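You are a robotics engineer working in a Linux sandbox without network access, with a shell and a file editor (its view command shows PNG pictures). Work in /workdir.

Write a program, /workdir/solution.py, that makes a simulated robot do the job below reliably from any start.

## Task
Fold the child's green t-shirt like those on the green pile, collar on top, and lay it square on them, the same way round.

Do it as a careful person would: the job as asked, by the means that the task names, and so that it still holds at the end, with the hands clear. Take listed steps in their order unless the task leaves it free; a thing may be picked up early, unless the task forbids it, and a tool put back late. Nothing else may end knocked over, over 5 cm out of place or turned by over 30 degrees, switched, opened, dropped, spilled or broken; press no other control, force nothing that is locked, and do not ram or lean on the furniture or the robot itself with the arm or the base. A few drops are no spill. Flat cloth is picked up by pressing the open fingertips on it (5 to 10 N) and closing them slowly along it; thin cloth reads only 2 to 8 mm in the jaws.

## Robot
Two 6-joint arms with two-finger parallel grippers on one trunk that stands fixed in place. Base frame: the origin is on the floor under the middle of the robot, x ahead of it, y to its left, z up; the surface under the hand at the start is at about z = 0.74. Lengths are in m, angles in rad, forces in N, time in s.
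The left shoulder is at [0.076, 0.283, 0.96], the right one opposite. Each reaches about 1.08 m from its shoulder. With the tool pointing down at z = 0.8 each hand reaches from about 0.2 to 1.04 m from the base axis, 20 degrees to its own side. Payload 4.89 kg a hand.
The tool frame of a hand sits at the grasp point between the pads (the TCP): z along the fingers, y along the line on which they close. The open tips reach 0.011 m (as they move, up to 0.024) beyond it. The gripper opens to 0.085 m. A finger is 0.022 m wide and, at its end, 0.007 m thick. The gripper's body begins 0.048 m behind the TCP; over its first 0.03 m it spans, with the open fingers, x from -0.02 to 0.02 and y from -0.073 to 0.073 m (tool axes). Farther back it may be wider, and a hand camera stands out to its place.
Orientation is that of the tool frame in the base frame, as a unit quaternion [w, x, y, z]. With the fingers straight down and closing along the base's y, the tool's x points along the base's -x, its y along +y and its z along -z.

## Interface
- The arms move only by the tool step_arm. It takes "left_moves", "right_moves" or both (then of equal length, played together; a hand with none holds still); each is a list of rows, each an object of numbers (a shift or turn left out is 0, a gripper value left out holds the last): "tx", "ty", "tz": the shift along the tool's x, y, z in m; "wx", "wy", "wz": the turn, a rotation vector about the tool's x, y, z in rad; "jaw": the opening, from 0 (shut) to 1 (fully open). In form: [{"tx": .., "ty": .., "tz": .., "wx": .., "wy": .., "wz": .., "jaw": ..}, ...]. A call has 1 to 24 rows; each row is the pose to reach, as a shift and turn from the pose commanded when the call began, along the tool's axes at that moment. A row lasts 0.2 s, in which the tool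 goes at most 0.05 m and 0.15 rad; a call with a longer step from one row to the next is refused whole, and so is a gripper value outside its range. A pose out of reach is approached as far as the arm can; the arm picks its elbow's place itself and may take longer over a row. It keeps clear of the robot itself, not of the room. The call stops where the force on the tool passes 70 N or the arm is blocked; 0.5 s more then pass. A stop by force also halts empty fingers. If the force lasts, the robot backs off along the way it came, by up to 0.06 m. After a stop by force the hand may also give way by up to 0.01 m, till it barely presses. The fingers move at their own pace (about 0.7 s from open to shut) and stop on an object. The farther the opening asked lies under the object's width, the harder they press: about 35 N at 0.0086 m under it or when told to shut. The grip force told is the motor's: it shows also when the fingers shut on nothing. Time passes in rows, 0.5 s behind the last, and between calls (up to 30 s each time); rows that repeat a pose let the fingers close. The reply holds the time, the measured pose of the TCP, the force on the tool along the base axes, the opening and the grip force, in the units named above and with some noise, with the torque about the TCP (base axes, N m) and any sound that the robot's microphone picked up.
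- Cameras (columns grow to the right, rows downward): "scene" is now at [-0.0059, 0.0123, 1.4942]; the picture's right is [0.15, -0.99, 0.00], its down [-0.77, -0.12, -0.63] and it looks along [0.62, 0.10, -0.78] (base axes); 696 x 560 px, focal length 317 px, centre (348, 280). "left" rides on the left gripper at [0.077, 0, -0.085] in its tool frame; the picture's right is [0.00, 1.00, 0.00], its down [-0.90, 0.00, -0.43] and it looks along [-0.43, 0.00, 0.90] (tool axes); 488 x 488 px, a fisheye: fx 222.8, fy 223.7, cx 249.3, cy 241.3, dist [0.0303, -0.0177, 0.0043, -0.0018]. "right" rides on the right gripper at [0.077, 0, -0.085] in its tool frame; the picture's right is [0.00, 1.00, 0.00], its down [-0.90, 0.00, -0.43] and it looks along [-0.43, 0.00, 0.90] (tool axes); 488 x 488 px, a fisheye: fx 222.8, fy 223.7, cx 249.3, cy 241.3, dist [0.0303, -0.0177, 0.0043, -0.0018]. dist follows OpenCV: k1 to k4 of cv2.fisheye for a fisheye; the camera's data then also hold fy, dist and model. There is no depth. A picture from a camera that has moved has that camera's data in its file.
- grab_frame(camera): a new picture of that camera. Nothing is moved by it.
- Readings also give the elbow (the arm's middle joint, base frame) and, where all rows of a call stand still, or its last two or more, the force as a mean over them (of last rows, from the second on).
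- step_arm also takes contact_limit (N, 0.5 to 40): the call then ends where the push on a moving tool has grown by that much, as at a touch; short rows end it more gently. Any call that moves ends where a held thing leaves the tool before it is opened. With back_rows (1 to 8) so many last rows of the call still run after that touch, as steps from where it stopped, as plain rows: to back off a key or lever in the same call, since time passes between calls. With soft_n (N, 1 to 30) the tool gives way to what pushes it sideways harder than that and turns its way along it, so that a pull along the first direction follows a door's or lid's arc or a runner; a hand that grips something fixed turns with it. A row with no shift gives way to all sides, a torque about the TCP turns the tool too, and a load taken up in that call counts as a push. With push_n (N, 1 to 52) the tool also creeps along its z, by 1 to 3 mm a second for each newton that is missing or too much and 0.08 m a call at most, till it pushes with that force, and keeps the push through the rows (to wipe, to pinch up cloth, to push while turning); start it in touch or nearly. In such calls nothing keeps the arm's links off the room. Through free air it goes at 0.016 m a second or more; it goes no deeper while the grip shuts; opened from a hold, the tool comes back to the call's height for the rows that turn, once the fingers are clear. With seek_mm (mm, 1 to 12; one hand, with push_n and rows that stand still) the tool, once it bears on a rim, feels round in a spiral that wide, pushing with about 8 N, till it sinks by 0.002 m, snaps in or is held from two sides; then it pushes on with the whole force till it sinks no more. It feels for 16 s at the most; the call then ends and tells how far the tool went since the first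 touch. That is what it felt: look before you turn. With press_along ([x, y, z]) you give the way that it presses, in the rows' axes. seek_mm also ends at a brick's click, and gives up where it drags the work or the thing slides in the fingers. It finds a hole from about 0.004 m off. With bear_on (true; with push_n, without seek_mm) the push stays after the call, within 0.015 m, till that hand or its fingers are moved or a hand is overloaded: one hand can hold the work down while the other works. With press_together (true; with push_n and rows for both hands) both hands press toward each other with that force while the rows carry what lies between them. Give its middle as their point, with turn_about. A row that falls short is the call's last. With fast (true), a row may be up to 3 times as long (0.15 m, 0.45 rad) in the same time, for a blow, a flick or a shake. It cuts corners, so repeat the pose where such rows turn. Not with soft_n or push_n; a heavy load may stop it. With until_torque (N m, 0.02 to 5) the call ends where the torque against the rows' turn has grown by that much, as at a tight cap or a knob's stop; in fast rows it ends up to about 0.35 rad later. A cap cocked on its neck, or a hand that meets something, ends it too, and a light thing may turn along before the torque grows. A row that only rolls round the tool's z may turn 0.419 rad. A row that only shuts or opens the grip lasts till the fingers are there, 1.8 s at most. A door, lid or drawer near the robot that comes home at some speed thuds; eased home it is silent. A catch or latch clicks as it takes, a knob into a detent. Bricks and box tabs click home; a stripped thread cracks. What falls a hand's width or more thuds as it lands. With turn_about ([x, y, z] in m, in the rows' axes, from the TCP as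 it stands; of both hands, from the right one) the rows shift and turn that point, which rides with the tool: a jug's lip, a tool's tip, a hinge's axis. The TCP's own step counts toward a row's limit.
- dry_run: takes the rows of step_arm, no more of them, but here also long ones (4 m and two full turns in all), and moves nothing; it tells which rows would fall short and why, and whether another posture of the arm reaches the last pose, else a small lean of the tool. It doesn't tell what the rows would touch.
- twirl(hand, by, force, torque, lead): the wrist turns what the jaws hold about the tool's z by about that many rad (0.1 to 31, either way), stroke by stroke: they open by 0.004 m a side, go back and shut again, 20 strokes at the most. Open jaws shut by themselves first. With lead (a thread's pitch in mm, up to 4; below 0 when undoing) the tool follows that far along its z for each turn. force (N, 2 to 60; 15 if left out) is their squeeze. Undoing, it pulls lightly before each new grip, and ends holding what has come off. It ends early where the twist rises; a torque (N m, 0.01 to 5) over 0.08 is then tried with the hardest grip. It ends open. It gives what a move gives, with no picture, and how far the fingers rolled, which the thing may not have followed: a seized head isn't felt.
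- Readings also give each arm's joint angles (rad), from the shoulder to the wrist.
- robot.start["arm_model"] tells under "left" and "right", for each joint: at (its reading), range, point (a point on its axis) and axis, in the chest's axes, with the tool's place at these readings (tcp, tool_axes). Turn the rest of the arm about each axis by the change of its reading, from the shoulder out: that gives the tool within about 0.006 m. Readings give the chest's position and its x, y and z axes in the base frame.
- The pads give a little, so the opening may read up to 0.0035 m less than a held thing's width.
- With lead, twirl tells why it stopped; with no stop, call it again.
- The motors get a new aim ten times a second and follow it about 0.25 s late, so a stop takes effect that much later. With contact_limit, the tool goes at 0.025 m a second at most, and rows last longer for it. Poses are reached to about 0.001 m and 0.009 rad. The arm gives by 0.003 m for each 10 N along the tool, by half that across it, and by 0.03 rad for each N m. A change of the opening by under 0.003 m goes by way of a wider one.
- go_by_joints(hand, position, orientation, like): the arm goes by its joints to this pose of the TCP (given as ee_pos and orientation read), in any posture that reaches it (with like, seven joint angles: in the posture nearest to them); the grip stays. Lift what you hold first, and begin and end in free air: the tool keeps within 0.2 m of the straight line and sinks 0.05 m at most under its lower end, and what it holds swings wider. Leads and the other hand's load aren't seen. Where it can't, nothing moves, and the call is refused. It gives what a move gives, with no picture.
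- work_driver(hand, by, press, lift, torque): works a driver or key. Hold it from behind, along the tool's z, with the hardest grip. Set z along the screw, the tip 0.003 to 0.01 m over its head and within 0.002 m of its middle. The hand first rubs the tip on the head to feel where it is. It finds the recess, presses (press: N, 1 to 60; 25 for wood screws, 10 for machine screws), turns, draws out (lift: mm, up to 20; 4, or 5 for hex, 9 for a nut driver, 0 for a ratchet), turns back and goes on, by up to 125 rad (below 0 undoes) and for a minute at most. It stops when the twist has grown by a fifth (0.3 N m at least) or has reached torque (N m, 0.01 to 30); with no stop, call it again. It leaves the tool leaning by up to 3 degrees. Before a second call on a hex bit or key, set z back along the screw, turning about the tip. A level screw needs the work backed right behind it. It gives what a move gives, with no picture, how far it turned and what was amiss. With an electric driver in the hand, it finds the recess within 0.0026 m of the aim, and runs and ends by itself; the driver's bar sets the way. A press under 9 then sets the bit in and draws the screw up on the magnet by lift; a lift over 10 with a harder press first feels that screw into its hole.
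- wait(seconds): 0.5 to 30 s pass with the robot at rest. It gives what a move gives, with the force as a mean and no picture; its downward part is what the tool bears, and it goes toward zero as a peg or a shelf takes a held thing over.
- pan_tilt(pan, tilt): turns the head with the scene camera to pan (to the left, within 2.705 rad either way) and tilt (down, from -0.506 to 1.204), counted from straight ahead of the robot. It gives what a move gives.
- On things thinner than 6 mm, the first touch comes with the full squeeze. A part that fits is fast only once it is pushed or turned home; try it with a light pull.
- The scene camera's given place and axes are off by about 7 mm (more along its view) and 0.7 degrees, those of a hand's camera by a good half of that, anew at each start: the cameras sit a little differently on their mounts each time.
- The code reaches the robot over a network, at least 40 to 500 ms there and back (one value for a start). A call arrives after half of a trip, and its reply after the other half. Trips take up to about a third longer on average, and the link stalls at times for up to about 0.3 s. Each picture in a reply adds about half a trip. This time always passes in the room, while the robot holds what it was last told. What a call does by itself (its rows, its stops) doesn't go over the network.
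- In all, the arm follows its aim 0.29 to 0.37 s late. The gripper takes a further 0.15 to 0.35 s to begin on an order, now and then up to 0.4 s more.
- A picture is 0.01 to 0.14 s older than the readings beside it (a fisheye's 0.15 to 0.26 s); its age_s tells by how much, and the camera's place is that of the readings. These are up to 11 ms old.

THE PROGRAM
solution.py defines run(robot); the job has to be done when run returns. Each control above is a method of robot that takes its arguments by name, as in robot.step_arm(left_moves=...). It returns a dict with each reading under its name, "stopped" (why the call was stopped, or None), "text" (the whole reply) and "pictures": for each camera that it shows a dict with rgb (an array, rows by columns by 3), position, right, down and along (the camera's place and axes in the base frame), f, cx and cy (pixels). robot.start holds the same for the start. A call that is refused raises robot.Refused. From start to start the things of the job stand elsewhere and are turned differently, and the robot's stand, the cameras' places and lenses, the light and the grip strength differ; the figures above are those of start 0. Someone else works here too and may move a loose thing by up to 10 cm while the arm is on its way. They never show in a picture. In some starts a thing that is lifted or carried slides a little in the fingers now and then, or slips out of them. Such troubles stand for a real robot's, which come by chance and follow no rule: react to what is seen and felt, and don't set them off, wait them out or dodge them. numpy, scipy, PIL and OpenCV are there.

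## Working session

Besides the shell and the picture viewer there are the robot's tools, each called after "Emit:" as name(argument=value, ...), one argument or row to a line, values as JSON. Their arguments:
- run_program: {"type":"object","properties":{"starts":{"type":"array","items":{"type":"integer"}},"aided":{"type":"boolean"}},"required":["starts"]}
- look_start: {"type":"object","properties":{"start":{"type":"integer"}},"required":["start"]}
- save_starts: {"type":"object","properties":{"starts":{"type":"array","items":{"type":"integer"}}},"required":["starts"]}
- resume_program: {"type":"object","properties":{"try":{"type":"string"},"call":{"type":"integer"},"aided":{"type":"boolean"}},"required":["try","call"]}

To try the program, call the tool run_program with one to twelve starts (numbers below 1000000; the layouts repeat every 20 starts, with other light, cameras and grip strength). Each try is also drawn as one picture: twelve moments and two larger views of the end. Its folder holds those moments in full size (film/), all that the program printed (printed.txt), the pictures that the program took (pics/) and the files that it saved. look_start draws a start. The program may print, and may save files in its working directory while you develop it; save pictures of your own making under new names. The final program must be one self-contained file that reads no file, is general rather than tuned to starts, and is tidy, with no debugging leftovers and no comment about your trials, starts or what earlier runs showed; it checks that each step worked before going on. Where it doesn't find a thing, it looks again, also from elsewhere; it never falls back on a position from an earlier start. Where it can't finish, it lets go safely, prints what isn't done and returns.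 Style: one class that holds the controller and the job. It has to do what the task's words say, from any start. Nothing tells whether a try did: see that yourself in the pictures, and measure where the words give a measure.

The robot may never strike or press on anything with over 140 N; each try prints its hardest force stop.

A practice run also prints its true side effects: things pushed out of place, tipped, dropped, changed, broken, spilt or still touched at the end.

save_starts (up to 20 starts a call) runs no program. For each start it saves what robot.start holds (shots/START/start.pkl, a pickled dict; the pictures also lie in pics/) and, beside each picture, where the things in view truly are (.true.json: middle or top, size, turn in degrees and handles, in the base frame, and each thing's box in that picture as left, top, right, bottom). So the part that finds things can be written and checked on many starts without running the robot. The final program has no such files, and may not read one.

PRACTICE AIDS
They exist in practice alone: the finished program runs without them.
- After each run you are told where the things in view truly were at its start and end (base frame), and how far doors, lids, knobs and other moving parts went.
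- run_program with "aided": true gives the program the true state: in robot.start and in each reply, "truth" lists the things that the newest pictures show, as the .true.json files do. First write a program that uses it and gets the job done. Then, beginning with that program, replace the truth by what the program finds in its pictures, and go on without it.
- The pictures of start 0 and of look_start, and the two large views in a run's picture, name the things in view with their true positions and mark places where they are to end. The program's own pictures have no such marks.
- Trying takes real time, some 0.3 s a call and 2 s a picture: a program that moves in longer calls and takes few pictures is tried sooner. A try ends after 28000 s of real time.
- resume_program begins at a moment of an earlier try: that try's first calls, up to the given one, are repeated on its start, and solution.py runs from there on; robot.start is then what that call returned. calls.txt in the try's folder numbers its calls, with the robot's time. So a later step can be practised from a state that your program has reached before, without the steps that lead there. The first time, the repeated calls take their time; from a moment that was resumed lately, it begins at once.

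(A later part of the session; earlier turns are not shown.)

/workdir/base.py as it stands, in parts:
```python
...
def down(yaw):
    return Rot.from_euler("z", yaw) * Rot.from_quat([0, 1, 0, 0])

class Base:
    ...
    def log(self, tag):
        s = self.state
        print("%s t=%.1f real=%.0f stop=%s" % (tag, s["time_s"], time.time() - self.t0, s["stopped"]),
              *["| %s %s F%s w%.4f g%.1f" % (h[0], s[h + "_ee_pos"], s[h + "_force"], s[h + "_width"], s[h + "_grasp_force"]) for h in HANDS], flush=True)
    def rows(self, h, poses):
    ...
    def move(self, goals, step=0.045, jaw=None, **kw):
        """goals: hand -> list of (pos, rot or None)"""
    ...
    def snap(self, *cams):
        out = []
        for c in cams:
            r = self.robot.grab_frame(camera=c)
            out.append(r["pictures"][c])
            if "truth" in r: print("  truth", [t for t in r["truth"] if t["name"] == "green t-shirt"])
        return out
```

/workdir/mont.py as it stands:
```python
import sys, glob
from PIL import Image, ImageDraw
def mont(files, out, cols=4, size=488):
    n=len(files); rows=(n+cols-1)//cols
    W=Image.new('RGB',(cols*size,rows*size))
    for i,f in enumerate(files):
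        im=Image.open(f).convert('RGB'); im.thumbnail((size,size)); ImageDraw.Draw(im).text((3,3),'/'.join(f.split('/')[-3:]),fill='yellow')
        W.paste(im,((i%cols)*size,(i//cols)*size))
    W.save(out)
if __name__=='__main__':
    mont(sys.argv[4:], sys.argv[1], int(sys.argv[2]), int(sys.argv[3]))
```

```bash
cd /workdir; R=runs/004_start0; sed -e "s/'corners'.*'top_z'/top/" $R/printed.txt | cut -c1-260 | uniq; cat $R/calls.txt | tr '\n' ';'; python3 mont.py pics/m.png 5 400 $(ls $R/pics/*.png | tail -n +4)
```

```text
above t=3.0 real=2 stop=None | l [0.7822, 0.22, 0.7748] F[0.2, 0.2, 0.6] w0.0433 g0.2 | r [0.4178, 0.1542, 0.7739] F[0.5, -0.6, -0.3] w0.0423 g0.0
press t=4.6 real=7 stop=None | l [0.7823, 0.2201, 0.7643] F[-0.7, -0.4, 3.6] w0.0433 g0.4 | r [0.4177, 0.1542, 0.7643] F[-1.1, -1.1, 3.7] w0.0423 g0.9
close t=12.7 real=57 stop=None | l [0.7827, 0.2194, 0.7664] F[-0.7, 0.5, 6.3] w0.0045 g10.3 | r [0.4182, 0.1547, 0.7662] F[1.1, 1.1, 5.2] w0.0032 g23.9
lift t=15.8 real=74 stop=None | l [0.7981, 0.1336, 0.926] F[0.7, 1.1, -1.3] w0.0040 g9.6 | r [0.4334, 0.0677, 0.9286] F[1.4, 0.1, -0.8] w0.0032 g24.3
lay t=19.0 real=90 stop=None | l [0.762, 0.3272, 0.7693] F[0.8, -0.9, 1.9] w0.0042 g9.9 | r [0.3986, 0.2649, 0.7684] F[-0.3, -1.6, 7.2] w0.0039 g24.3
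open t=22.4 real=112 stop=None | l [0.7622, 0.3265, 0.7691] F[-0.1, 0.7, -0.3] w0.0251 g0.1 | r [0.3988, 0.265, 0.7692] F[0.2, 0.5, 0.1] w0.0256 g0.1
up t=24.1 real=118 stop=None | l [0.7612, 0.3259, 0.9184] F[-0.5, 0.7, -0.5] w0.0251 g0.1 | r [0.3976, 0.2628, 0.9126] F[0.1, -0.2, -0.7] w0.0256 g0.1
park t=28.0 real=122 stop=None | l [0.549, 0.3008, 1.0492] F[-0.4, -0.2, 0.0] w0.0851 g0.1 | r [0.554, -0.3003, 1.056] F[0.4, 0.3, 0.3] w0.0852 g0.1
  truth [{'name': 'green t-shirt', 'centre': [0.622, 0.187, 0.744], top: 0.76, 'own_corners': [[0.383, 0.221, 0.742], [0.417, 0.012, 0.742], [0.773, -0.017, 0.743], [0.73, 0.208, 0.749]], 'lies_open': 0.82, 'neck': [0.815, 0.246, 0.742]}]
hem [0.39031319 0.17634739 0.74      ] 9.223214123763897
above t=31.9 real=128 stop=None | l [0.4312, 0.0773, 0.8794] F[0.2, 0.6, -0.7] w0.0429 g0.1 | r [0.7896, 0.1266, 0.8816] F[-0.1, 0.1, 0.5] w0.0425 g0.1
press t=33.5 real=130 stop=None | l [0.4317, 0.0763, 0.8691] F[0.9, 0.5, -0.2] w0.0429 g0.1 | r [0.7903, 0.126, 0.8703] F[-0.2, 0.2, 0.1] w0.0425 g0.0
close t=36.4 real=134 stop=None | l [0.4317, 0.0761, 0.8571] F[0.0, -0.1, -0.2] w0.0000 g27.8 | r [0.79, 0.1258, 0.8572] F[1.0, -0.2, -0.1] w0.0000 g25.0
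lift t=37.6 real=135 stop=None | l [0.4302, 0.0868, 0.8488] F[-0.6, 1.0, -0.3] w0.0000 g28.2 | r [0.7904, 0.1361, 0.8513] F[0.3, 0.7, 0.3] w0.0000 g25.4
lay t=38.7 real=136 stop=None | l [0.4262, 0.1036, 0.8625] F[0.7, -0.3, -0.4] w0.0000 g28.0 | r [0.7889, 0.1391, 0.8537] F[0.9, -0.4, 1.0] w0.0000 g25.4
open t=40.4 real=139 stop=None | l [0.4263, 0.1034, 0.8632] F[-0.4, 0.0, 0.1] w0.0261 g0.2 | r [0.7889, 0.1389, 0.8536] F[0.0, -0.4, 0.2] w0.0262 g0.1
up t=41.4 real=140 stop=None | l [0.427, 0.1044, 0.9005] F[-1.0, 0.1, 0.8] w0.0261 g0.1 | r [0.7869, 0.1374, 0.8799] F[-0.6, 0.2, 0.2] w0.0262 g0.1
park t=44.9 real=142 stop=None | l [0.5509, 0.2985, 1.0502] F[-0.6, -0.3, -0.2] w0.0852 g0.0 | r [0.5517, -0.3017, 1.051] F[0.1, -0.3, 0.6] w0.0850 g0.1
  truth [{'name': 'green t-shirt', 'centre': [0.622, 0.187, 0.744], top: 0.76, 'own_corners': [[0.383, 0.221, 0.742], [0.417, 0.012, 0.742], [0.773, -0.017, 0.743], [0.73, 0.208, 0.749]], 'lies_open': 0.82, 'neck': [0.815, 0.246, 0.742]}]
hem [0.4    0.1165 0.74  ] 17.330438038823317
above t=50.0 real=161 stop=None | l [0.5937, 0.2532, 0.7735] F[0.1, 0.6, 0.2] w0.0425 g0.0 | r [0.6322, 0.1155, 0.7719] F[0.6, 1.1, -0.4] w0.0431 g0.1
press t=51.7 real=168 stop=None | l [0.5935, 0.2532, 0.7654] F[-0.6, 1.0, 5.1] w0.0425 g0.2 | r [0.6322, 0.1155, 0.7641] F[-0.9, -1.7, 7.7] w0.0431 g0.6
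close t=55.3 real=195 stop=None | l [0.5944, 0.2531, 0.7675] F[-0.7, 0.9, 7.3] w0.0047 g34.5 | r [0.6324, 0.1158, 0.7664] F[-0.8, -1.2, 7.9] w0.0034 g34.6
  truth [{'name': 'green t-shirt', 'centre': [0.62, 0.186, 0.745], top: 0.766, 'own_corners': [[0.401, 0.225, 0.742], [0.441, 0.015, 0.743], [0.755, -0.017, 0.743], [0.711, 0.202, 0.748]], 'lies_open': 0.74, 'neck': [0.797, 0.238, 0.742]}]
lift t=58.7 real=230 stop=None | l [0.5931, 0.2531, 1.0371] F[-0.6, -0.5, 0.4] w0.0047 g34.7 | r [0.6351, 0.1168, 1.0365] F[-0.5, 0.0, -0.2] w0.0034 g34.8
  truth [{'name': 'green t-shirt', 'centre': [0.613, 0.195, 0.924], top: 1.031, 'own_corners': [[0.58, 0.294, 0.821], [0.614, 0.09, 0.799], [0.673, 0.06, 0.866], [0.584, 0.234, 0.873]], 'lies_open': 0.12, 'neck': [0.63, 0.19, 0.817]}]
  truth [{'name': 'green t-shirt', 'centre': [0.611, 0.195, 0.924], top: 1.031, 'own_corners': [[0.577, 0.293, 0.821], [0.609, 0.086, 0.8], [0.678, 0.06, 0.866], [0.582, 0.233, 0.873]], 'lies_open': 0.11, 'neck': [0.625, 0.189, 0.817]}]
  truth [{'name': 'green t-shirt', 'centre': [0.611, 0.195, 0.924], top: 1.031, 'own_corners': [[0.579, 0.293, 0.821], [0.608, 0.087, 0.8], [0.671, 0.059, 0.865], [0.582, 0.233, 0.873]], 'lies_open': 0.11, 'neck': [0.626, 0.189, 0.817]}]
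carry t=64.0 real=268 stop=None | l [0.6074, -0.2458, 1.0414] F[0.0, -1.0, -0.4] w0.0043 g34.3 | r [0.6112, -0.3906, 1.0398] F[0.0, 0.6, -0.3] w0.0034 g34.5
  truth [{'name': 'green t-shirt', 'centre': [0.609, -0.308, 0.927], top: 1.035, 'own_corners': [[0.604, -0.206, 0.824], [0.579, -0.409, 0.803], [0.634, -0.45, 0.867], [0.59, -0.263, 0.877]], 'lies_open': 0.11, 'neck': [0.62, -0.316, 0.821]}]
lay t=65.7 real=280 stop=None | l [0.6077, -0.2618, 1.0143] F[0.8, -1.6, -0.4] w0.0043 g35.0 | r [0.611, -0.4132, 1.0018] F[-0.3, 2.4, -0.5] w0.0034 g34.6
  truth [{'name': 'green t-shirt', 'centre': [0.61, -0.324, 0.897], top: 1.007, 'own_corners': [[0.61, -0.22, 0.797], [0.576, -0.421, 0.783], [0.639, -0.471, 0.829], [0.591, -0.277, 0.849]], 'lies_open': 0.11, 'neck': [0.605, -0.322, 0.79]}]
  truth [{'name': 'green t-shirt', 'centre': [0.61, -0.324, 0.897], top: 1.007, 'own_corners': [[0.61, -0.22, 0.797], [0.576, -0.421, 0.783], [0.637, -0.471, 0.829], [0.591, -0.277, 0.849]], 'lies_open': 0.11, 'neck': [0.606, -0.322, 0.79]}]
  truth [{'name': 'green t-shirt', 'centre': [0.61, -0.324, 0.897], top: 1.007, 'own_corners': [[0.611, -0.22, 0.798], [0.576, -0.421, 0.783], [0.64, -0.47, 0.829], [0.592, -0.277, 0.849]], 'lies_open': 0.11, 'neck': [0.606, -0.322, 0.79]}]
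open t=68.3 real=299 stop=None | l [0.6078, -0.2616, 1.0144] F[0.3, 0.2, -0.4] w0.0257 g0.0 | r [0.6108, -0.413, 1.002] F[-0.1, -0.3, 0.9] w0.0254 g0.0
up t=69.3 real=303 stop=None | l [0.6068, -0.2594, 1.0226] F[-0.5, 0.2, 0.2] w0.0257 g0.0 | r [0.6096, -0.4122, 1.0386] F[-0.5, 0.4, 0.8] w0.0254 g0.0
park t=72.8 real=305 stop=None | l [0.553, 0.199, 1.0483] F[0.1, 1.4, 0.5] w0.0853 g0.1 | r [0.6004, -0.3499, 0.9914] F[-0.1, 0.3, -0.2] w0.0851 g0.1
  truth [{'name': 'green t-shirt', 'centre': [0.626, -0.302, 0.782], top: 0.857, 'own_corners': [[0.626, -0.174, 0.742], [0.578, -0.418, 0.787], [0.65, -0.489, 0.741], [0.599, -0.269, 0.786]], 'lies_open': 0.23, 'neck': [0.635, -0.313, 0.758]}]
1 3.0 s step_arm;2 4.6 s step_arm;3 12.7 s step_arm;4 15.8 s step_arm;5 19.0 s step_arm;6 22.4 s step_arm;7 24.1 s step_arm;8 28.0 s step_arm;9 28.2 s grab_frame;10 31.9 s step_arm;11 33.5 s step_arm;12 36.4 s step_arm;13 37.6 s step_arm;14 38.7 s step_arm;15 40.4 s step_arm;16 41.4 s step_arm;17 44.9 s step_arm;18 45.1 s grab_frame;19 45.4 s grab_frame;20 45.7 s grab_frame;21 50.0 s step_arm;22 51.7 s step_arm;23 55.3 s step_arm;24 55.5 s grab_frame;25 55.8 s grab_frame;26 58.7 s step_arm;27 58.9 s grab_frame;28 59.3 s grab_frame;29 59.6 s grab_frame;30 64.0 s step_arm;31 64.2 s grab_frame;32 65.7 s step_arm;33 66.0 s grab_frame;34 66.3 s grab_frame;35 66.6 s grab_frame;36 68.3 s step_arm;37 69.3 s step_arm;38 72.8 s step_arm;39 73.0 s grab_frame;40 73.3 s grab_frame;41 73.7 s grab_frame;
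```

View /workdir/pics/m.png

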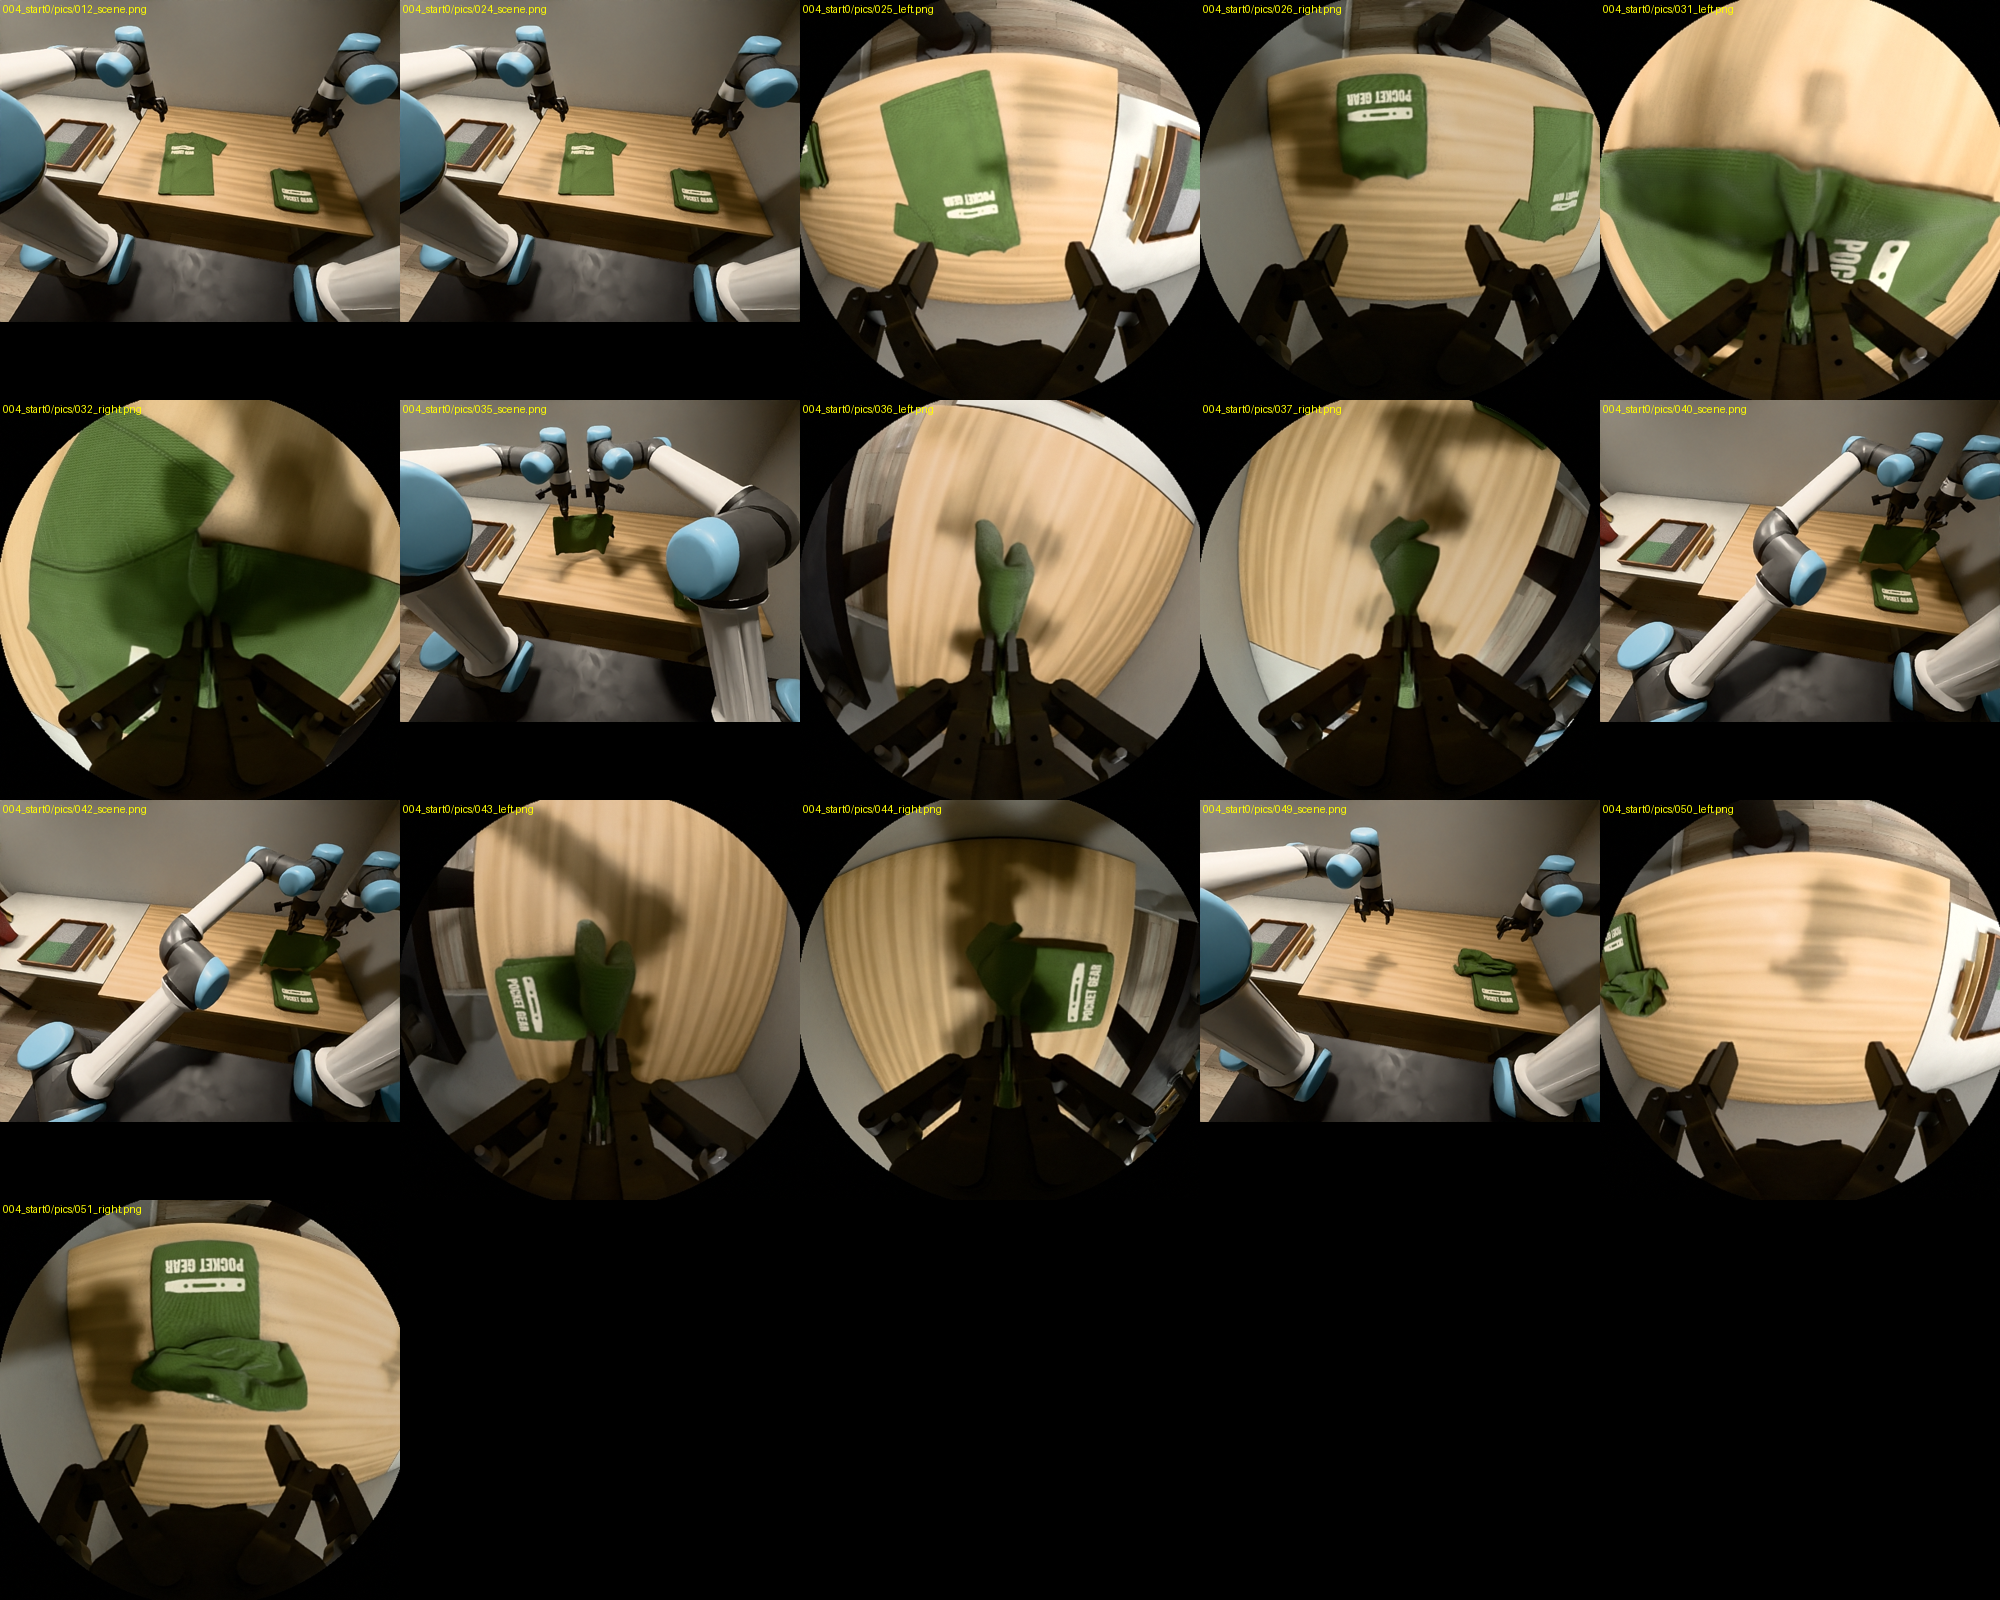

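```bash
cd /workdir; cat > e3.py <<'EOF'
Z = np.array([0, 0, 1.])
def extra(s):
    return [l for l in s["text"].split("\n") if not l.startswith(("left_", "right_", "chest", "head", "time_s", "left joints", "right joints"))]
def go(b, tag, L, R, step=0.045):
    b.move({"left": [(np.array(L[0]), L[1])], "right": [(np.array(R[0]), R[1])]}, step=step)
    s = b.state
    print(tag, "want", L[0], R[0], "got", s["left_ee_pos"], s["right_ee_pos"], s["stopped"], extra(s), s["left_joint angles"], s["right_joint angles"], flush=True)
def run(robot):
    b = Base(robot)
    d0 = down(0); dl = down(-np.pi / 2); dr = down(np.pi / 2)
    go(b, "park", ([0.55, 0.3, 1.05], d0), ([0.55, -0.3, 1.05], d0))
    go(b, "t2", ([0.431, 0.077, 0.88], down(0.16)), ([0.79, 0.127, 0.88], down(0.16)))
    print([k for k in b.state])
    go(b, "t2b", ([0.431, 0.077, 0.80], down(0.16)), ([0.79, 0.127, 0.80], down(0.16)))
    r = robot.dry_run(left_moves=b.rows("left", [(np.array([0.431, 0.077, 0.78]), down(0.16), None)]), right_moves=b.rows("right", [(np.array([0.79, 0.127, 0.78]), down(0.16), None)]))
    print(r)
    go(b, "park", ([0.55, 0.3, 1.05], d0), ([0.55, -0.3, 1.05], d0))
    go(b, "park", ([0.55, 0.3, 1.05], d0), ([0.55, -0.3, 1.05], d0))
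    go(b, "h1", ([0.61, 0.07, 1.04], dl), ([0.61, -0.07, 1.04], dr))
    go(b, "h2", ([0.61, -0.28, 1.04], dl), ([0.61, -0.42, 1.04], dr))
    go(b, "h3", ([0.61, -0.28, 0.98], dl), ([0.61, -0.42, 0.98], dr))
    go(b, "h4", ([0.40, -0.28, 0.86], dl), ([0.40, -0.42, 0.86], dr))
    go(b, "h5", ([0.40, -0.26, 0.86], dl), ([0.40, -0.44, 0.86], dr))
    go(b, "h6", ([0.25, -0.26, 0.86], dl), ([0.25, -0.44, 0.86], dr))
    b.snap("scene")
EOF
cat base.py e3.py > solution.py
```

```text
(no output)
```

Emit:
run_program(
  starts=[0],
)

```text
start 0: the program ran to its end; ended at 25 s after 13 calls; force stops 0; side effects: none; picture: runs/005_start0/film.png
truly, at the start (base frame, m): green t-shirt middle [0.639, 0.088, 0.742], its own corners (two of the hem, then the upper outer ends) [[0.382, 0.212, 0.742], [0.44, -0.116, 0.742], [0.795, -0.141, 0.743], [0.708, 0.356, 0.743]], the middle of its top edge [0.839, 0.123, 0.742], 100% lying open; folded green t-shirt middle [0.5, -0.35, 0.771], turned -89.0 degrees; folded green t-shirt middle [0.51, -0.346, 0.75], turned -91.0 degrees; short divider middle [0.62, 0.648, 0.761], turned 0.0 degrees; divider holder middle [0.62, 0.67, 0.747], turned 0.0 degrees; long divider middle [0.62, 0.695, 0.761], turned 0.0 degrees
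truly, at the end (base frame, m): green t-shirt middle [0.639, 0.088, 0.742], its own corners (two of the hem, then the upper outer ends) [[0.382, 0.212, 0.742], [0.44, -0.116, 0.742], [0.795, -0.141, 0.743], [0.708, 0.356, 0.743]], the middle of its top edge [0.839, 0.123, 0.742], 100% lying open; folded green t-shirt middle [0.5, -0.35, 0.771], turned -89.0 degrees; folded green t-shirt middle [0.51, -0.346, 0.75], turned -91.0 degrees
0.79, 0.127, 0.8] got [0.4318, 0.0777, 0.802] [0.7907, 0.1258, 0.8025] None [] [0.478, 0.367, 0.0, 2.129, 2.491, 1.574, 0.642] [0.494, 1.312, 0.0, 0.321, 1.634, 1.567, 0.328]
{'stopped': None, 'text': 'every row is in reach', 'every row is in reach': '', 'pictures': {}}
park want [0.55, 0.3, 1.05] [0.55, -0.3, 1.05] got [0.5501, 0.3015, 1.0483] [0.5495, -0.2987, 1.0487] None [] [-0.037, 0.01, 0.0, 1.806, 1.82, 1.564, -0.035] [-0.026, 0.014, 0.0, 1.799, 1.812, 1.569, -0.023]
park want [0.55, 0.3, 1.05] [0.55, -0.3, 1.05] got [0.5503, 0.3005, 1.0492] [0.55, -0.2998, 1.0497] None [] [-0.03, 0.017, 0.0, 1.794, 1.805, 1.573, -0.028] [-0.028, 0.014, 0.0, 1.796, 1.806, 1.571, -0.024]
h1 want [0.61, 0.07, 1.04] [0.61, -0.07, 1.04] got [0.6076, 0.0701, 1.039] [0.6098, -0.07, 1.0382] None [] [0.361, 0.365, 0.0, 1.4, 1.763, 1.573, -1.211] [0.361, 0.37, 0.0, 1.396, 1.765, 1.574, -1.213]
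h2 want [0.61, -0.28, 1.04] [0.61, -0.42, 1.04] got [0.6105, -0.2432, 1.0394] [0.6088, -0.4216, 1.0413] None ['left hand out of reach, approached as far as the arm can: row 8 (row 8: joint 3 at its end (1 is at the shoulder); short by 0.038 m and 0.0 rad)'] [0.723, 1.15, 0.0, 0.033, 1.187, 1.574, -0.848] [-0.248, 0.124, 0.0, 1.702, 1.827, 1.573, -1.82]
h3 want [0.61, -0.28, 0.98] [0.61, -0.42, 0.98] got [0.6084, -0.2672, 1.0001] [0.6105, -0.4175, 0.9799] None ['left hand out of reach, approached as far as the arm can: row 2 (row 2: joint 3 at its end (1 is at the shoulder); short by 0.023 m and 0.0 rad)'] [0.744, 1.185, 0.0, 0.07, 1.265, 1.567, -0.827] [-0.241, 0.176, 0.0, 1.805, 1.983, 1.573, -1.812]
h4 want [0.4, -0.28, 0.86] [0.4, -0.42, 0.86] got [0.3993, -0.2769, 0.8601] [0.3983, -0.4203, 0.8604] None [] [0.946, 0.798, 0.0, 1.18, 1.974, 1.574, -0.625] [-0.408, -0.159, 0.0, 2.517, 2.363, 1.571, -1.981]
h5 want [0.4, -0.26, 0.86] [0.4, -0.44, 0.86] got [0.3999, -0.2614, 0.8601] [0.3988, -0.4395, 0.861] None [] [0.93, 0.763, 0.0, 1.244, 2.011, 1.569, -0.639] [-0.464, -0.152, 0.0, 2.505, 2.342, 1.571, -2.037]
h6 want [0.25, -0.26, 0.86] [0.25, -0.44, 0.86] got [0.2895, -0.2611, 0.8584] [0.2775, -0.44, 0.8581] None ['left hand out of reach, approached as far as the arm can: row 4 (row 4: the arm would meet the other arm; short by 0.039 m and 0.0 rad)', 'right hand out of reach, approached as far as the arm can: row 4 (row 4: the arm would meet the other arm; short by 0.025 m and 0.0 rad)'] [1.059, 0.672, 0.0, 1.41, 2.08, 1.573, -0.511] [-0.75, -0.696, 0.0, 2.761, 2.066, 1.571, -2.316]
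```

```bash
cd /workdir; cat runs/005_start0/printed.txt
```

```text
park want [0.55, 0.3, 1.05] [0.55, -0.3, 1.05] got [0.5506, 0.3001, 1.0502] [0.5512, -0.2998, 1.0507] None [] [-0.028, 0.014, 0.0, 1.796, 1.812, 1.573, -0.028] [-0.03, 0.014, 0.0, 1.794, 1.81, 1.567, -0.03]
t2 want [0.431, 0.077, 0.88] [0.79, 0.127, 0.88] got [0.4309, 0.0759, 0.8797] [0.7874, 0.1274, 0.8776] None [] [0.478, 0.211, 0.0, 2.065, 2.274, 1.566, 0.635] [0.499, 1.34, 0.0, 0.068, 1.41, 1.576, 0.342]
['stopped', 'text', 'time_s', 'left_ee_pos', 'left_orientation', 'left_force', 'left_moment', 'left_width', 'left_grasp_force', 'left_joint angles', 'left_elbow', 'right_ee_pos', 'right_orientation', 'right_force', 'right_moment', 'right_width', 'right_grasp_force', 'right_joint angles', 'right_elbow', "left joints allow a turn about the tool's z of", "right joints allow a turn about the tool's z of", 'chest position', 'chest axes', 'head pan, tilt', 'pictures']
t2b want [0.431, 0.077, 0.8] [0.79, 0.127, 0.8] got [0.4318, 0.0777, 0.802] [0.7907, 0.1258, 0.8025] None [] [0.478, 0.367, 0.0, 2.129, 2.491, 1.574, 0.642] [0.494, 1.312, 0.0, 0.321, 1.634, 1.567, 0.328]
{'stopped': None, 'text': 'every row is in reach', 'every row is in reach': '', 'pictures': {}}
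park want [0.55, 0.3, 1.05] [0.55, -0.3, 1.05] got [0.5501, 0.3015, 1.0483] [0.5495, -0.2987, 1.0487] None [] [-0.037, 0.01, 0.0, 1.806, 1.82, 1.564, -0.035] [-0.026, 0.014, 0.0, 1.799, 1.812, 1.569, -0.023]
park want [0.55, 0.3, 1.05] [0.55, -0.3, 1.05] got [0.5503, 0.3005, 1.0492] [0.55, -0.2998, 1.0497] None [] [-0.03, 0.017, 0.0, 1.794, 1.805, 1.573, -0.028] [-0.028, 0.014, 0.0, 1.796, 1.806, 1.571, -0.024]
h1 want [0.61, 0.07, 1.04] [0.61, -0.07, 1.04] got [0.6076, 0.0701, 1.039] [0.6098, -0.07, 1.0382] None [] [0.361, 0.365, 0.0, 1.4, 1.763, 1.573, -1.211] [0.361, 0.37, 0.0, 1.396, 1.765, 1.574, -1.213]
h2 want [0.61, -0.28, 1.04] [0.61, -0.42, 1.04] got [0.6105, -0.2432, 1.0394] [0.6088, -0.4216, 1.0413] None ['left hand out of reach, approached as far as the arm can: row 8 (row 8: joint 3 at its end (1 is at the shoulder); short by 0.038 m and 0.0 rad)'] [0.723, 1.15, 0.0, 0.033, 1.187, 1.574, -0.848] [-0.248, 0.124, 0.0, 1.702, 1.827, 1.573, -1.82]
h3 want [0.61, -0.28, 0.98] [0.61, -0.42, 0.98] got [0.6084, -0.2672, 1.0001] [0.6105, -0.4175, 0.9799] None ['left hand out of reach, approached as far as the arm can: row 2 (row 2: joint 3 at its end (1 is at the shoulder); short by 0.023 m and 0.0 rad)'] [0.744, 1.185, 0.0, 0.07, 1.265, 1.567, -0.827] [-0.241, 0.176, 0.0, 1.805, 1.983, 1.573, -1.812]
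h4 want [0.4, -0.28, 0.86] [0.4, -0.42, 0.86] got [0.3993, -0.2769, 0.8601] [0.3983, -0.4203, 0.8604] None [] [0.946, 0.798, 0.0, 1.18, 1.974, 1.574, -0.625] [-0.408, -0.159, 0.0, 2.517, 2.363, 1.571, -1.981]
h5 want [0.4, -0.26, 0.86] [0.4, -0.44, 0.86] got [0.3999, -0.2614, 0.8601] [0.3988, -0.4395, 0.861] None [] [0.93, 0.763, 0.0, 1.244, 2.011, 1.569, -0.639] [-0.464, -0.152, 0.0, 2.505, 2.342, 1.571, -2.037]
h6 want [0.25, -0.26, 0.86] [0.25, -0.44, 0.86] got [0.2895, -0.2611, 0.8584] [0.2775, -0.44, 0.8581] None ['left hand out of reach, approached as far as the arm can: row 4 (row 4: the arm would meet the other arm; short by 0.039 m and 0.0 rad)', 'right hand out of reach, approached as far as the arm can: row 4 (row 4: the arm would meet the other arm; short by 0.025 m and 0.0 rad)'] [1.059, 0.672, 0.0, 1.41, 2.08, 1.573, -0.511] [-0.75, -0.696, 0.0, 2.761, 2.066, 1.571, -2.316]
```

```bash
cd /workdir; cat > e4.py <<'EOF'
import re
Z = np.array([0, 0, 1.])
def ori(h, pitch, splay):
    s = 1 if h == "left" else -1
    return Rot.from_euler("y", np.radians(pitch)) * Rot.from_euler("x", -s * np.radians(splay)) * down(-s * np.pi / 2)
def run(robot):
    b = Base(robot)
    b.move({"left": [([0.5, -0.1, 1.0], ori("left", 0, 0))], "right": [([0.5, -0.3, 1.0], ori("right", 0, 0))]}, jaw=0)
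    b.log("stage")
    print(ori("left", 20, 15).apply([0, 0, 1]), ori("right", 20, 15).apply([0, 0, 1]))
    shown = set()
    for sep in (0.13,):
      for sl, sr in ((0, 0), (15, 0), (0, 15), (15, 15)):
        print("sep", sep, "splay", sl, sr)
        for px in (0.30, 0.35, 0.40):
            for py in (-0.3, -0.4, -0.45, -0.5, -0.55):
                res = []
                for pitch in (0, 10, 20, 30, 40):
                    rows = {}
                    for h, s, sp in (("left", 1, sl), ("right", -1, sr)):
                        rows[h + "_moves"] = b.rows(h, [(np.array([px + 0.0, py + s * sep / 2, 0.9]), ori(h, 0, sp), None), (np.array([px - 0.103, py + s * sep / 2, 0.815]), ori(h, pitch, sp), None)])
                    t = robot.dry_run(**rows)["text"]
                    if t.startswith("every"): res.append("ok")
                    else:
                        m = re.findall(r"(left|right)[^\n]*?row (\d): ([^;]*); short by ([\d.]+)", t)
                        res.append(",".join("%s%s:%s:%s" % (a[0], r, w[-12:].replace(" ", "_"), d) for a, r, w, d in m) or t[:80])
                        if len(shown) < 3: shown.add(t); print(t)
                print(px, py, res, flush=True)
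EOF
cat base.py e4.py > solution.py
```

```text
(no output)
```

Emit:
run_program(
  starts=[0],
)

```text
start 0: the program ran to its end; ended at 66 s after 301 calls; force stops 0; side effects: none; picture: runs/006_start0/film.png
truly, at the start (base frame, m): green t-shirt middle [0.639, 0.088, 0.742], its own corners (two of the hem, then the upper outer ends) [[0.382, 0.212, 0.742], [0.44, -0.116, 0.742], [0.795, -0.141, 0.743], [0.708, 0.356, 0.743]], the middle of its top edge [0.839, 0.123, 0.742], 100% lying open; folded green t-shirt middle [0.5, -0.35, 0.771], turned -89.0 degrees; folded green t-shirt middle [0.51, -0.346, 0.75], turned -91.0 degrees; short divider middle [0.62, 0.648, 0.761], turned 0.0 degrees; divider holder middle [0.62, 0.67, 0.747], turned 0.0 degrees; long divider middle [0.62, 0.695, 0.761], turned 0.0 degrees
truly, at the end (base frame, m): green t-shirt middle [0.639, 0.088, 0.742], its own corners (two of the hem, then the upper outer ends) [[0.382, 0.212, 0.742], [0.44, -0.116, 0.742], [0.795, -0.141, 0.743], [0.708, 0.356, 0.743]], the middle of its top edge [0.839, 0.123, 0.742], 100% lying open; folded green t-shirt middle [0.5, -0.35, 0.771], turned -89.0 degrees; folded green t-shirt middle [0.51, -0.346, 0.75], turned -91.0 degrees
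ok']
0.4 -0.4 ['ok', 'ok', 'ok', 'ok', 'ok']
0.4 -0.45 ['l2:he_other_arm:0.023,r2:he_other_arm:0.022', 'ok', 'ok', 'ok', 'ok']
0.4 -0.5 ['l1:he_shoulder):0.017,r2:he_other_arm:0.022', 'l1:he_shoulder):0.017', 'l1:he_shoulder):0.017', 'l1:he_shoulder):0.017', 'l1:he_shoulder):0.017']
0.4 -0.55 ['l1:he_shoulder):0.08', 'l1:he_shoulder):0.08', 'l1:he_shoulder):0.08', 'l1:he_shoulder):0.08', 'l1:he_shoulder):0.08']
sep 0.13 splay 15 15
0.3 -0.3 ["l2:he_other_arm:0.035,r2:robot's_body:0.106", "r2:robot's_body:0.098", "r2:robot's_body:0.08", 'ok', 'ok']
0.3 -0.4 ['l1:he_other_arm:0.017,r1:he_other_arm:0.005', 'l1:he_other_arm:0.017,r1:he_other_arm:0.005', 'l1:he_other_arm:0.017,r1:he_other_arm:0.005', 'l1:he_other_arm:0.017,r1:he_other_arm:0.005', 'l1:he_other_arm:0.017,r1:he_other_arm:0.005']
0.3 -0.45 ['l1:he_other_arm:0.031,r1:he_other_arm:0.017', 'l1:he_other_arm:0.031,r1:he_other_arm:0.017', 'l1:he_other_arm:0.031,r1:he_other_arm:0.017', 'l1:he_other_arm:0.031,r1:he_other_arm:0.017', 'l1:he_other_arm:0.031,r1:he_other_arm:0.017']
0.3 -0.5 ['l1:he_other_arm:0.037,r1:he_other_arm:0.029', 'l1:he_other_arm:0.037,r1:he_other_arm:0.029', 'l1:he_other_arm:0.037,r1:he_other_arm:0.029', 'l1:he_other_arm:0.037,r1:he_other_arm:0.029', 'l1:he_other_arm:0.037,r1:he_other_arm:0.029']
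0.3 -0.55 ['l1:he_other_arm:0.014,r1:he_other_arm:0.007', 'l1:he_other_arm:0.014,r1:he_other_arm:0.007', 'l1:he_other_arm:0.014,r1:he_other_arm:0.007', 'l1:he_other_arm:0.014,r1:he_other_arm:0.007', 'l1:he_other_arm:0.014,r1:he_other_arm:0.007']
0.35 -0.3 ["r2:robot's_body:0.044", "r2:robot's_body:0.01", 'ok', 'ok', 'ok']
0.35 -0.4 ['l2:he_other_arm:0.083,r2:he_other_arm:0.074', 'l2:he_other_arm:0.07,r2:he_other_arm:0.064', 'l2:he_other_arm:0.037,r2:he_other_arm:0.035', 'ok', 'ok']
0.35 -0.45 ['l2:he_other_arm:0.081,r2:he_other_arm:0.08', 'l2:he_other_arm:0.082,r2:he_other_arm:0.073', 'l2:he_other_arm:0.066,r2:he_other_arm:0.036', 'ok', 'ok']
0.35 -0.5 ['l2:he_other_arm:0.082,r2:he_other_arm:0.076', 'l2:he_other_arm:0.057,r2:he_other_arm:0.057', 'l2:he_other_arm:0.01', 'ok', 'ok']
0.35 -0.55 ['l2:he_other_arm:0.103', 'l2:he_other_arm:0.09', 'l2:he_other_arm:0.065,r2:he_other_arm:0.035', 'ok', 'ok']
0.4 -0.3 ["r2:robot's_body:0.01", 'ok', 'ok', 'ok', 'ok']
0.4 -0.4 ['ok', 'ok', 'ok', 'ok', 'ok']
0.4 -0.45 ['ok', 'ok', 'ok', 'ok', 'ok']
0.4 -0.5 ['l2:he_other_arm:0.036', 'ok', 'ok', 'ok', 'ok']
0.4 -0.55 ['l2:he_other_arm:0.06,r2:he_other_arm:0.036', 'l2:he_other_arm:0.028', 'ok', 'ok', 'ok']
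```

```bash
cd /workdir; cat runs/006_start0/printed.txt | sed -e 's/he_other_arm/oth/g' | cut -c1-330
```

```text
stage t=3.3 real=2 stop=None | l [0.4992, -0.1005, 0.9999] F[0.1, 0.2, 0.6] w0.0001 g28.5 | r [0.4996, -0.3004, 0.9996] F[0.6, -0.6, -0.2] w0.0000 g25.4
[-0.33036609 -0.25881905 -0.90767337] [-0.33036609  0.25881905 -0.90767337]
sep 0.13 splay 0 0
left hand would fall short: row 2 (row 2: the arm would meet the other arm; short by 0.035 m and 0.0 rad; another posture of the arm reaches the last pose)
right hand would fall short: row 2 (row 2: the arm would meet the robot's body; short by 0.077 m and 0.0 rad; no clear posture reaches the last pose from here; it does with the tool turned by [-0.262, 0.0, 0.0] rad about the base axes)
right hand would fall short: row 2 (row 2: the arm would meet the robot's body; short by 0.055 m and 0.07 rad; no clear posture reaches the last pose from here; it does with the tool turned by [-0.175, 0.192, 0.035] rad about the base axes)
right hand would fall short: row 2 (row 2: the arm would meet the robot's body; short by 0.014 m and 0.035 rad; no clear posture reaches the last pose from here; it does with the tool turned by [-0.175, -0.192, 0.07] rad about the base axes)
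0.3 -0.3 ["l2:oth:0.035,r2:robot's_body:0.077", "r2:robot's_body:0.055", "r2:robot's_body:0.014", 'ok', 'ok']
0.3 -0.4 ['l2:oth:0.125,r2:oth:0.123', 'l2:oth:0.125,r2:oth:0.123', 'l2:oth:0.134,r2:oth:0.115', 'l2:oth:0.133', 'l2:oth:0.131']
0.3 -0.45 ['r2:he_shoulder):0.028', 'r2:he_shoulder):0.006', 'ok', 'ok', 'ok']
0.3 -0.5 ['l1:oth:0.028,r2:oth:0.122', 'l1:oth:0.028,r2:oth:0.122', 'l1:oth:0.028,r2:oth:0.121', 'l1:oth:0.028,r2:oth:0.107', 'l1:oth:0.028,r2:oth:0.114']
0.3 -0.55 ['l1:oth:0.063,r2:oth:0.089', 'l1:oth:0.063,r2:oth:0.079', 'l1:oth:0.063,r2:oth:0.051', 'l1:oth:0.063,r2:oth:0.051', 'l1:oth:0.063,r2:oth:0.073']
0.35 -0.3 ["r2:robot's_body:0.046", "r2:robot's_body:0.008", 'ok', 'ok', 'ok']
0.35 -0.4 ["l2:oth:0.062,r2:robot's_body:0.055", 'l2:oth:0.041,r2:oth:0.032', 'ok', 'ok', 'ok']
0.35 -0.45 ['l2:oth:0.071,r2:oth:0.067', 'l2:oth:0.049,r2:oth:0.034', 'ok', 'ok', 'ok']
0.35 -0.5 ['l2:oth:0.124,r2:oth:0.033', 'l2:oth:0.114', 'ok', 'ok', 'l2:he_shoulder):0.026']
0.35 -0.55 ['l1:he_shoulder):0.06,r2:oth:0.032', 'l1:he_shoulder):0.06', 'l1:he_shoulder):0.06', 'l1:he_shoulder):0.06', 'l1:he_shoulder):0.06']
0.4 -0.3 ["r2:robot's_body:0.011", 'ok', 'ok', 'ok', 'ok']
0.4 -0.4 ["r2:robot's_body:0.013", 'ok', 'ok', 'ok', 'ok']
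0.4 -0.45 ['l2:oth:0.016,r2:oth:0.01', 'ok', 'ok', 'ok', 'ok']
0.4 -0.5 ['l1:he_shoulder):0.017,r2:oth:0.015', 'l1:he_shoulder):0.017', 'l1:he_shoulder):0.017', 'l1:he_shoulder):0.017', 'l1:he_shoulder):0.017']
0.4 -0.55 ['l1:he_shoulder):0.08', 'l1:he_shoulder):0.08', 'l1:he_shoulder):0.08', 'l1:he_shoulder):0.08', 'l1:he_shoulder):0.08']
sep 0.13 splay 15 0
0.3 -0.3 ["l2:oth:0.015,r2:robot's_body:0.077", "r2:robot's_body:0.055", "r2:robot's_body:0.014", 'ok', 'ok']
0.3 -0.4 ['l2:oth:0.125,r2:oth:0.123', 'l2:oth:0.125,r2:oth:0.123', 'l2:oth:0.134,r2:oth:0.116', 'l2:oth:0.133', 'l2:oth:0.131']
0.3 -0.45 ['l1:oth:0.018,r1:oth:0.009', 'l1:oth:0.018,r1:oth:0.009', 'l1:oth:0.018,r1:oth:0.009', 'l1:oth:0.018,r1:oth:0.009', 'l1:oth:0.018,r1:oth:0.009']
0.3 -0.5 ['l2:oth:0.123,r1:oth:0.008', 'l2:oth:0.123,r1:oth:0.008', 'l2:oth:0.123,r1:oth:0.008', 'l2:oth:0.133,r1:oth:0.008', 'l2:oth:0.13,r1:oth:0.008']
0.3 -0.55 ['l1:oth:0.005,r2:oth:0.123', 'l1:oth:0.005,r2:oth:0.123', 'l1:oth:0.005,r2:oth:0.123', 'l1:oth:0.005,r2:oth:0.106', 'l1:oth:0.005,r2:oth:0.099']
0.35 -0.3 ["r2:robot's_body:0.046", "r2:robot's_body:0.008", 'ok', 'ok', 'ok']
0.35 -0.4 ["l2:oth:0.064,r2:robot's_body:0.055", 'l2:oth:0.041,r2:oth:0.034', 'ok', 'ok', 'ok']
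0.35 -0.45 ['l2:oth:0.077,r2:oth:0.067', 'ok', 'ok', 'ok', 'ok']
0.35 -0.5 ['l2:oth:0.077,r2:oth:0.035', 'l2:oth:0.057,r2:oth:0.035', 'ok', 'ok', 'ok']
0.35 -0.55 ['l2:oth:0.1,r2:oth:0.079', 'l2:oth:0.088,r2:oth:0.067', 'ok', 'ok', 'ok']
0.4 -0.3 ["r2:robot's_body:0.011", 'ok', 'ok', 'ok', 'ok']
0.4 -0.4 ["r2:robot's_body:0.013", 'ok', 'ok', 'ok', 'ok']
0.4 -0.45 ['ok', 'ok', 'ok', 'ok', 'ok']
0.4 -0.5 ['l2:oth:0.024,r2:oth:0.024', 'ok', 'ok', 'ok', 'ok']
0.4 -0.55 ['ok', 'l2:oth:0.022,r2:oth:0.008', 'ok', 'ok', 'ok']
sep 0.13 splay 0 15
0.3 -0.3 ["l2:oth:0.061,r2:robot's_body:0.106", "l2:oth:0.042,r2:robot's_body:0.098", "r2:robot's_body:0.08", 'ok', 'ok']
0.3 -0.4 ['l1:oth:0.02,r1:oth:0.009', 'l1:oth:0.02,r1:oth:0.009', 'l1:oth:0.02,r1:oth:0.009', 'l1:oth:0.02,r1:oth:0.009', 'l1:oth:0.02,r1:oth:0.009']
0.3 -0.45 ['l1:oth:0.031,r1:oth:0.017', 'l1:oth:0.031,r1:oth:0.017', 'l1:oth:0.031,r1:oth:0.017', 'l1:oth:0.031,r1:oth:0.017', 'l1:oth:0.031,r1:oth:0.017']
0.3 -0.5 ['l2:oth:0.123,r1:oth:0.018', 'l2:oth:0.123,r1:oth:0.018', 'l2:oth:0.133,r1:oth:0.018', 'l2:oth:0.13,r1:oth:0.018', 'l2:oth:0.128,r1:oth:0.018']
0.3 -0.55 ['l1:he_shoulder):0.042,r2:oth:0.122', 'l1:he_shoulder):0.042,r2:oth:0.122', 'l1:he_shoulder):0.042,r2:oth:0.119', 'l1:he_shoulder):0.042,r2:oth:0.107', 'l1:he_shoulder):0.042']
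0.35 -0.3 ["r2:robot's_body:0.044", "r2:robot's_body:0.01", 'ok', 'ok', 'ok']
0.35 -0.4 ['l2:oth:0.084,r2:oth:0.074', 'l2:oth:0.07,r2:oth:0.066', 'l2:oth:0.037,r2:oth:0.035', 'ok', 'ok']
0.35 -0.45 ['l2:oth:0.08,r2:oth:0.08', 'l2:oth:0.068,r2:oth:0.068', 'ok', 'ok', 'ok']
0.35 -0.5 ['l2:oth:0.08,r2:oth:0.075', 'l2:oth:0.056,r2:oth:0.035', 'l2:oth:0.021,r2:oth:0.011', 'ok', 'l2:he_shoulder):0.026']
0.35 -0.55 ['l1:he_shoulder):0.06,r2:oth:0.032', 'l1:he_shoulder):0.06', 'l1:he_shoulder):0.06', 'l1:he_shoulder):0.06', 'l1:he_shoulder):0.06']
0.4 -0.3 ["r2:robot's_body:0.01", 'ok', 'ok', 'ok', 'ok']
0.4 -0.4 ['ok', 'ok', 'ok', 'ok', 'ok']
0.4 -0.45 ['l2:oth:0.023,r2:oth:0.022', 'ok', 'ok', 'ok', 'ok']
0.4 -0.5 ['l1:he_shoulder):0.017,r2:oth:0.022', 'l1:he_shoulder):0.017', 'l1:he_shoulder):0.017', 'l1:he_shoulder):0.017', 'l1:he_shoulder):0.017']
0.4 -0.55 ['l1:he_shoulder):0.08', 'l1:he_shoulder):0.08', 'l1:he_shoulder):0.08', 'l1:he_shoulder):0.08', 'l1:he_shoulder):0.08']
sep 0.13 splay 15 15
0.3 -0.3 ["l2:oth:0.035,r2:robot's_body:0.106", "r2:robot's_body:0.098", "r2:robot's_body:0.08", 'ok', 'ok']
0.3 -0.4 ['l1:oth:0.017,r1:oth:0.005', 'l1:oth:0.017,r1:oth:0.005', 'l1:oth:0.017,r1:oth:0.005', 'l1:oth:0.017,r1:oth:0.005', 'l1:oth:0.017,r1:oth:0.005']
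0.3 -0.45 ['l1:oth:0.031,r1:oth:0.017', 'l1:oth:0.031,r1:oth:0.017', 'l1:oth:0.031,r1:oth:0.017', 'l1:oth:0.031,r1:oth:0.017', 'l1:oth:0.031,r1:oth:0.017']
0.3 -0.5 ['l1:oth:0.037,r1:oth:0.029', 'l1:oth:0.037,r1:oth:0.029', 'l1:oth:0.037,r1:oth:0.029', 'l1:oth:0.037,r1:oth:0.029', 'l1:oth:0.037,r1:oth:0.029']
0.3 -0.55 ['l1:oth:0.014,r1:oth:0.007', 'l1:oth:0.014,r1:oth:0.007', 'l1:oth:0.014,r1:oth:0.007', 'l1:oth:0.014,r1:oth:0.007', 'l1:oth:0.014,r1:oth:0.007']
0.35 -0.3 ["r2:robot's_body:0.044", "r2:robot's_body:0.01", 'ok', 'ok', 'ok']
0.35 -0.4 ['l2:oth:0.083,r2:oth:0.074', 'l2:oth:0.07,r2:oth:0.064', 'l2:oth:0.037,r2:oth:0.035', 'ok', 'ok']
0.35 -0.45 ['l2:oth:0.081,r2:oth:0.08', 'l2:oth:0.082,r2:oth:0.073', 'l2:oth:0.066,r2:oth:0.036', 'ok', 'ok']
0.35 -0.5 ['l2:oth:0.082,r2:oth:0.076', 'l2:oth:0.057,r2:oth:0.057', 'l2:oth:0.01', 'ok', 'ok']
0.35 -0.55 ['l2:oth:0.103', 'l2:oth:0.09', 'l2:oth:0.065,r2:oth:0.035', 'ok', 'ok']
0.4 -0.3 ["r2:robot's_body:0.01", 'ok', 'ok', 'ok', 'ok']
0.4 -0.4 ['ok', 'ok', 'ok', 'ok', 'ok']
0.4 -0.45 ['ok', 'ok', 'ok', 'ok', 'ok']
0.4 -0.5 ['l2:oth:0.036', 'ok', 'ok', 'ok', 'ok']
0.4 -0.55 ['l2:oth:0.06,r2:oth:0.036', 'l2:oth:0.028', 'ok', 'ok', 'ok']
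```

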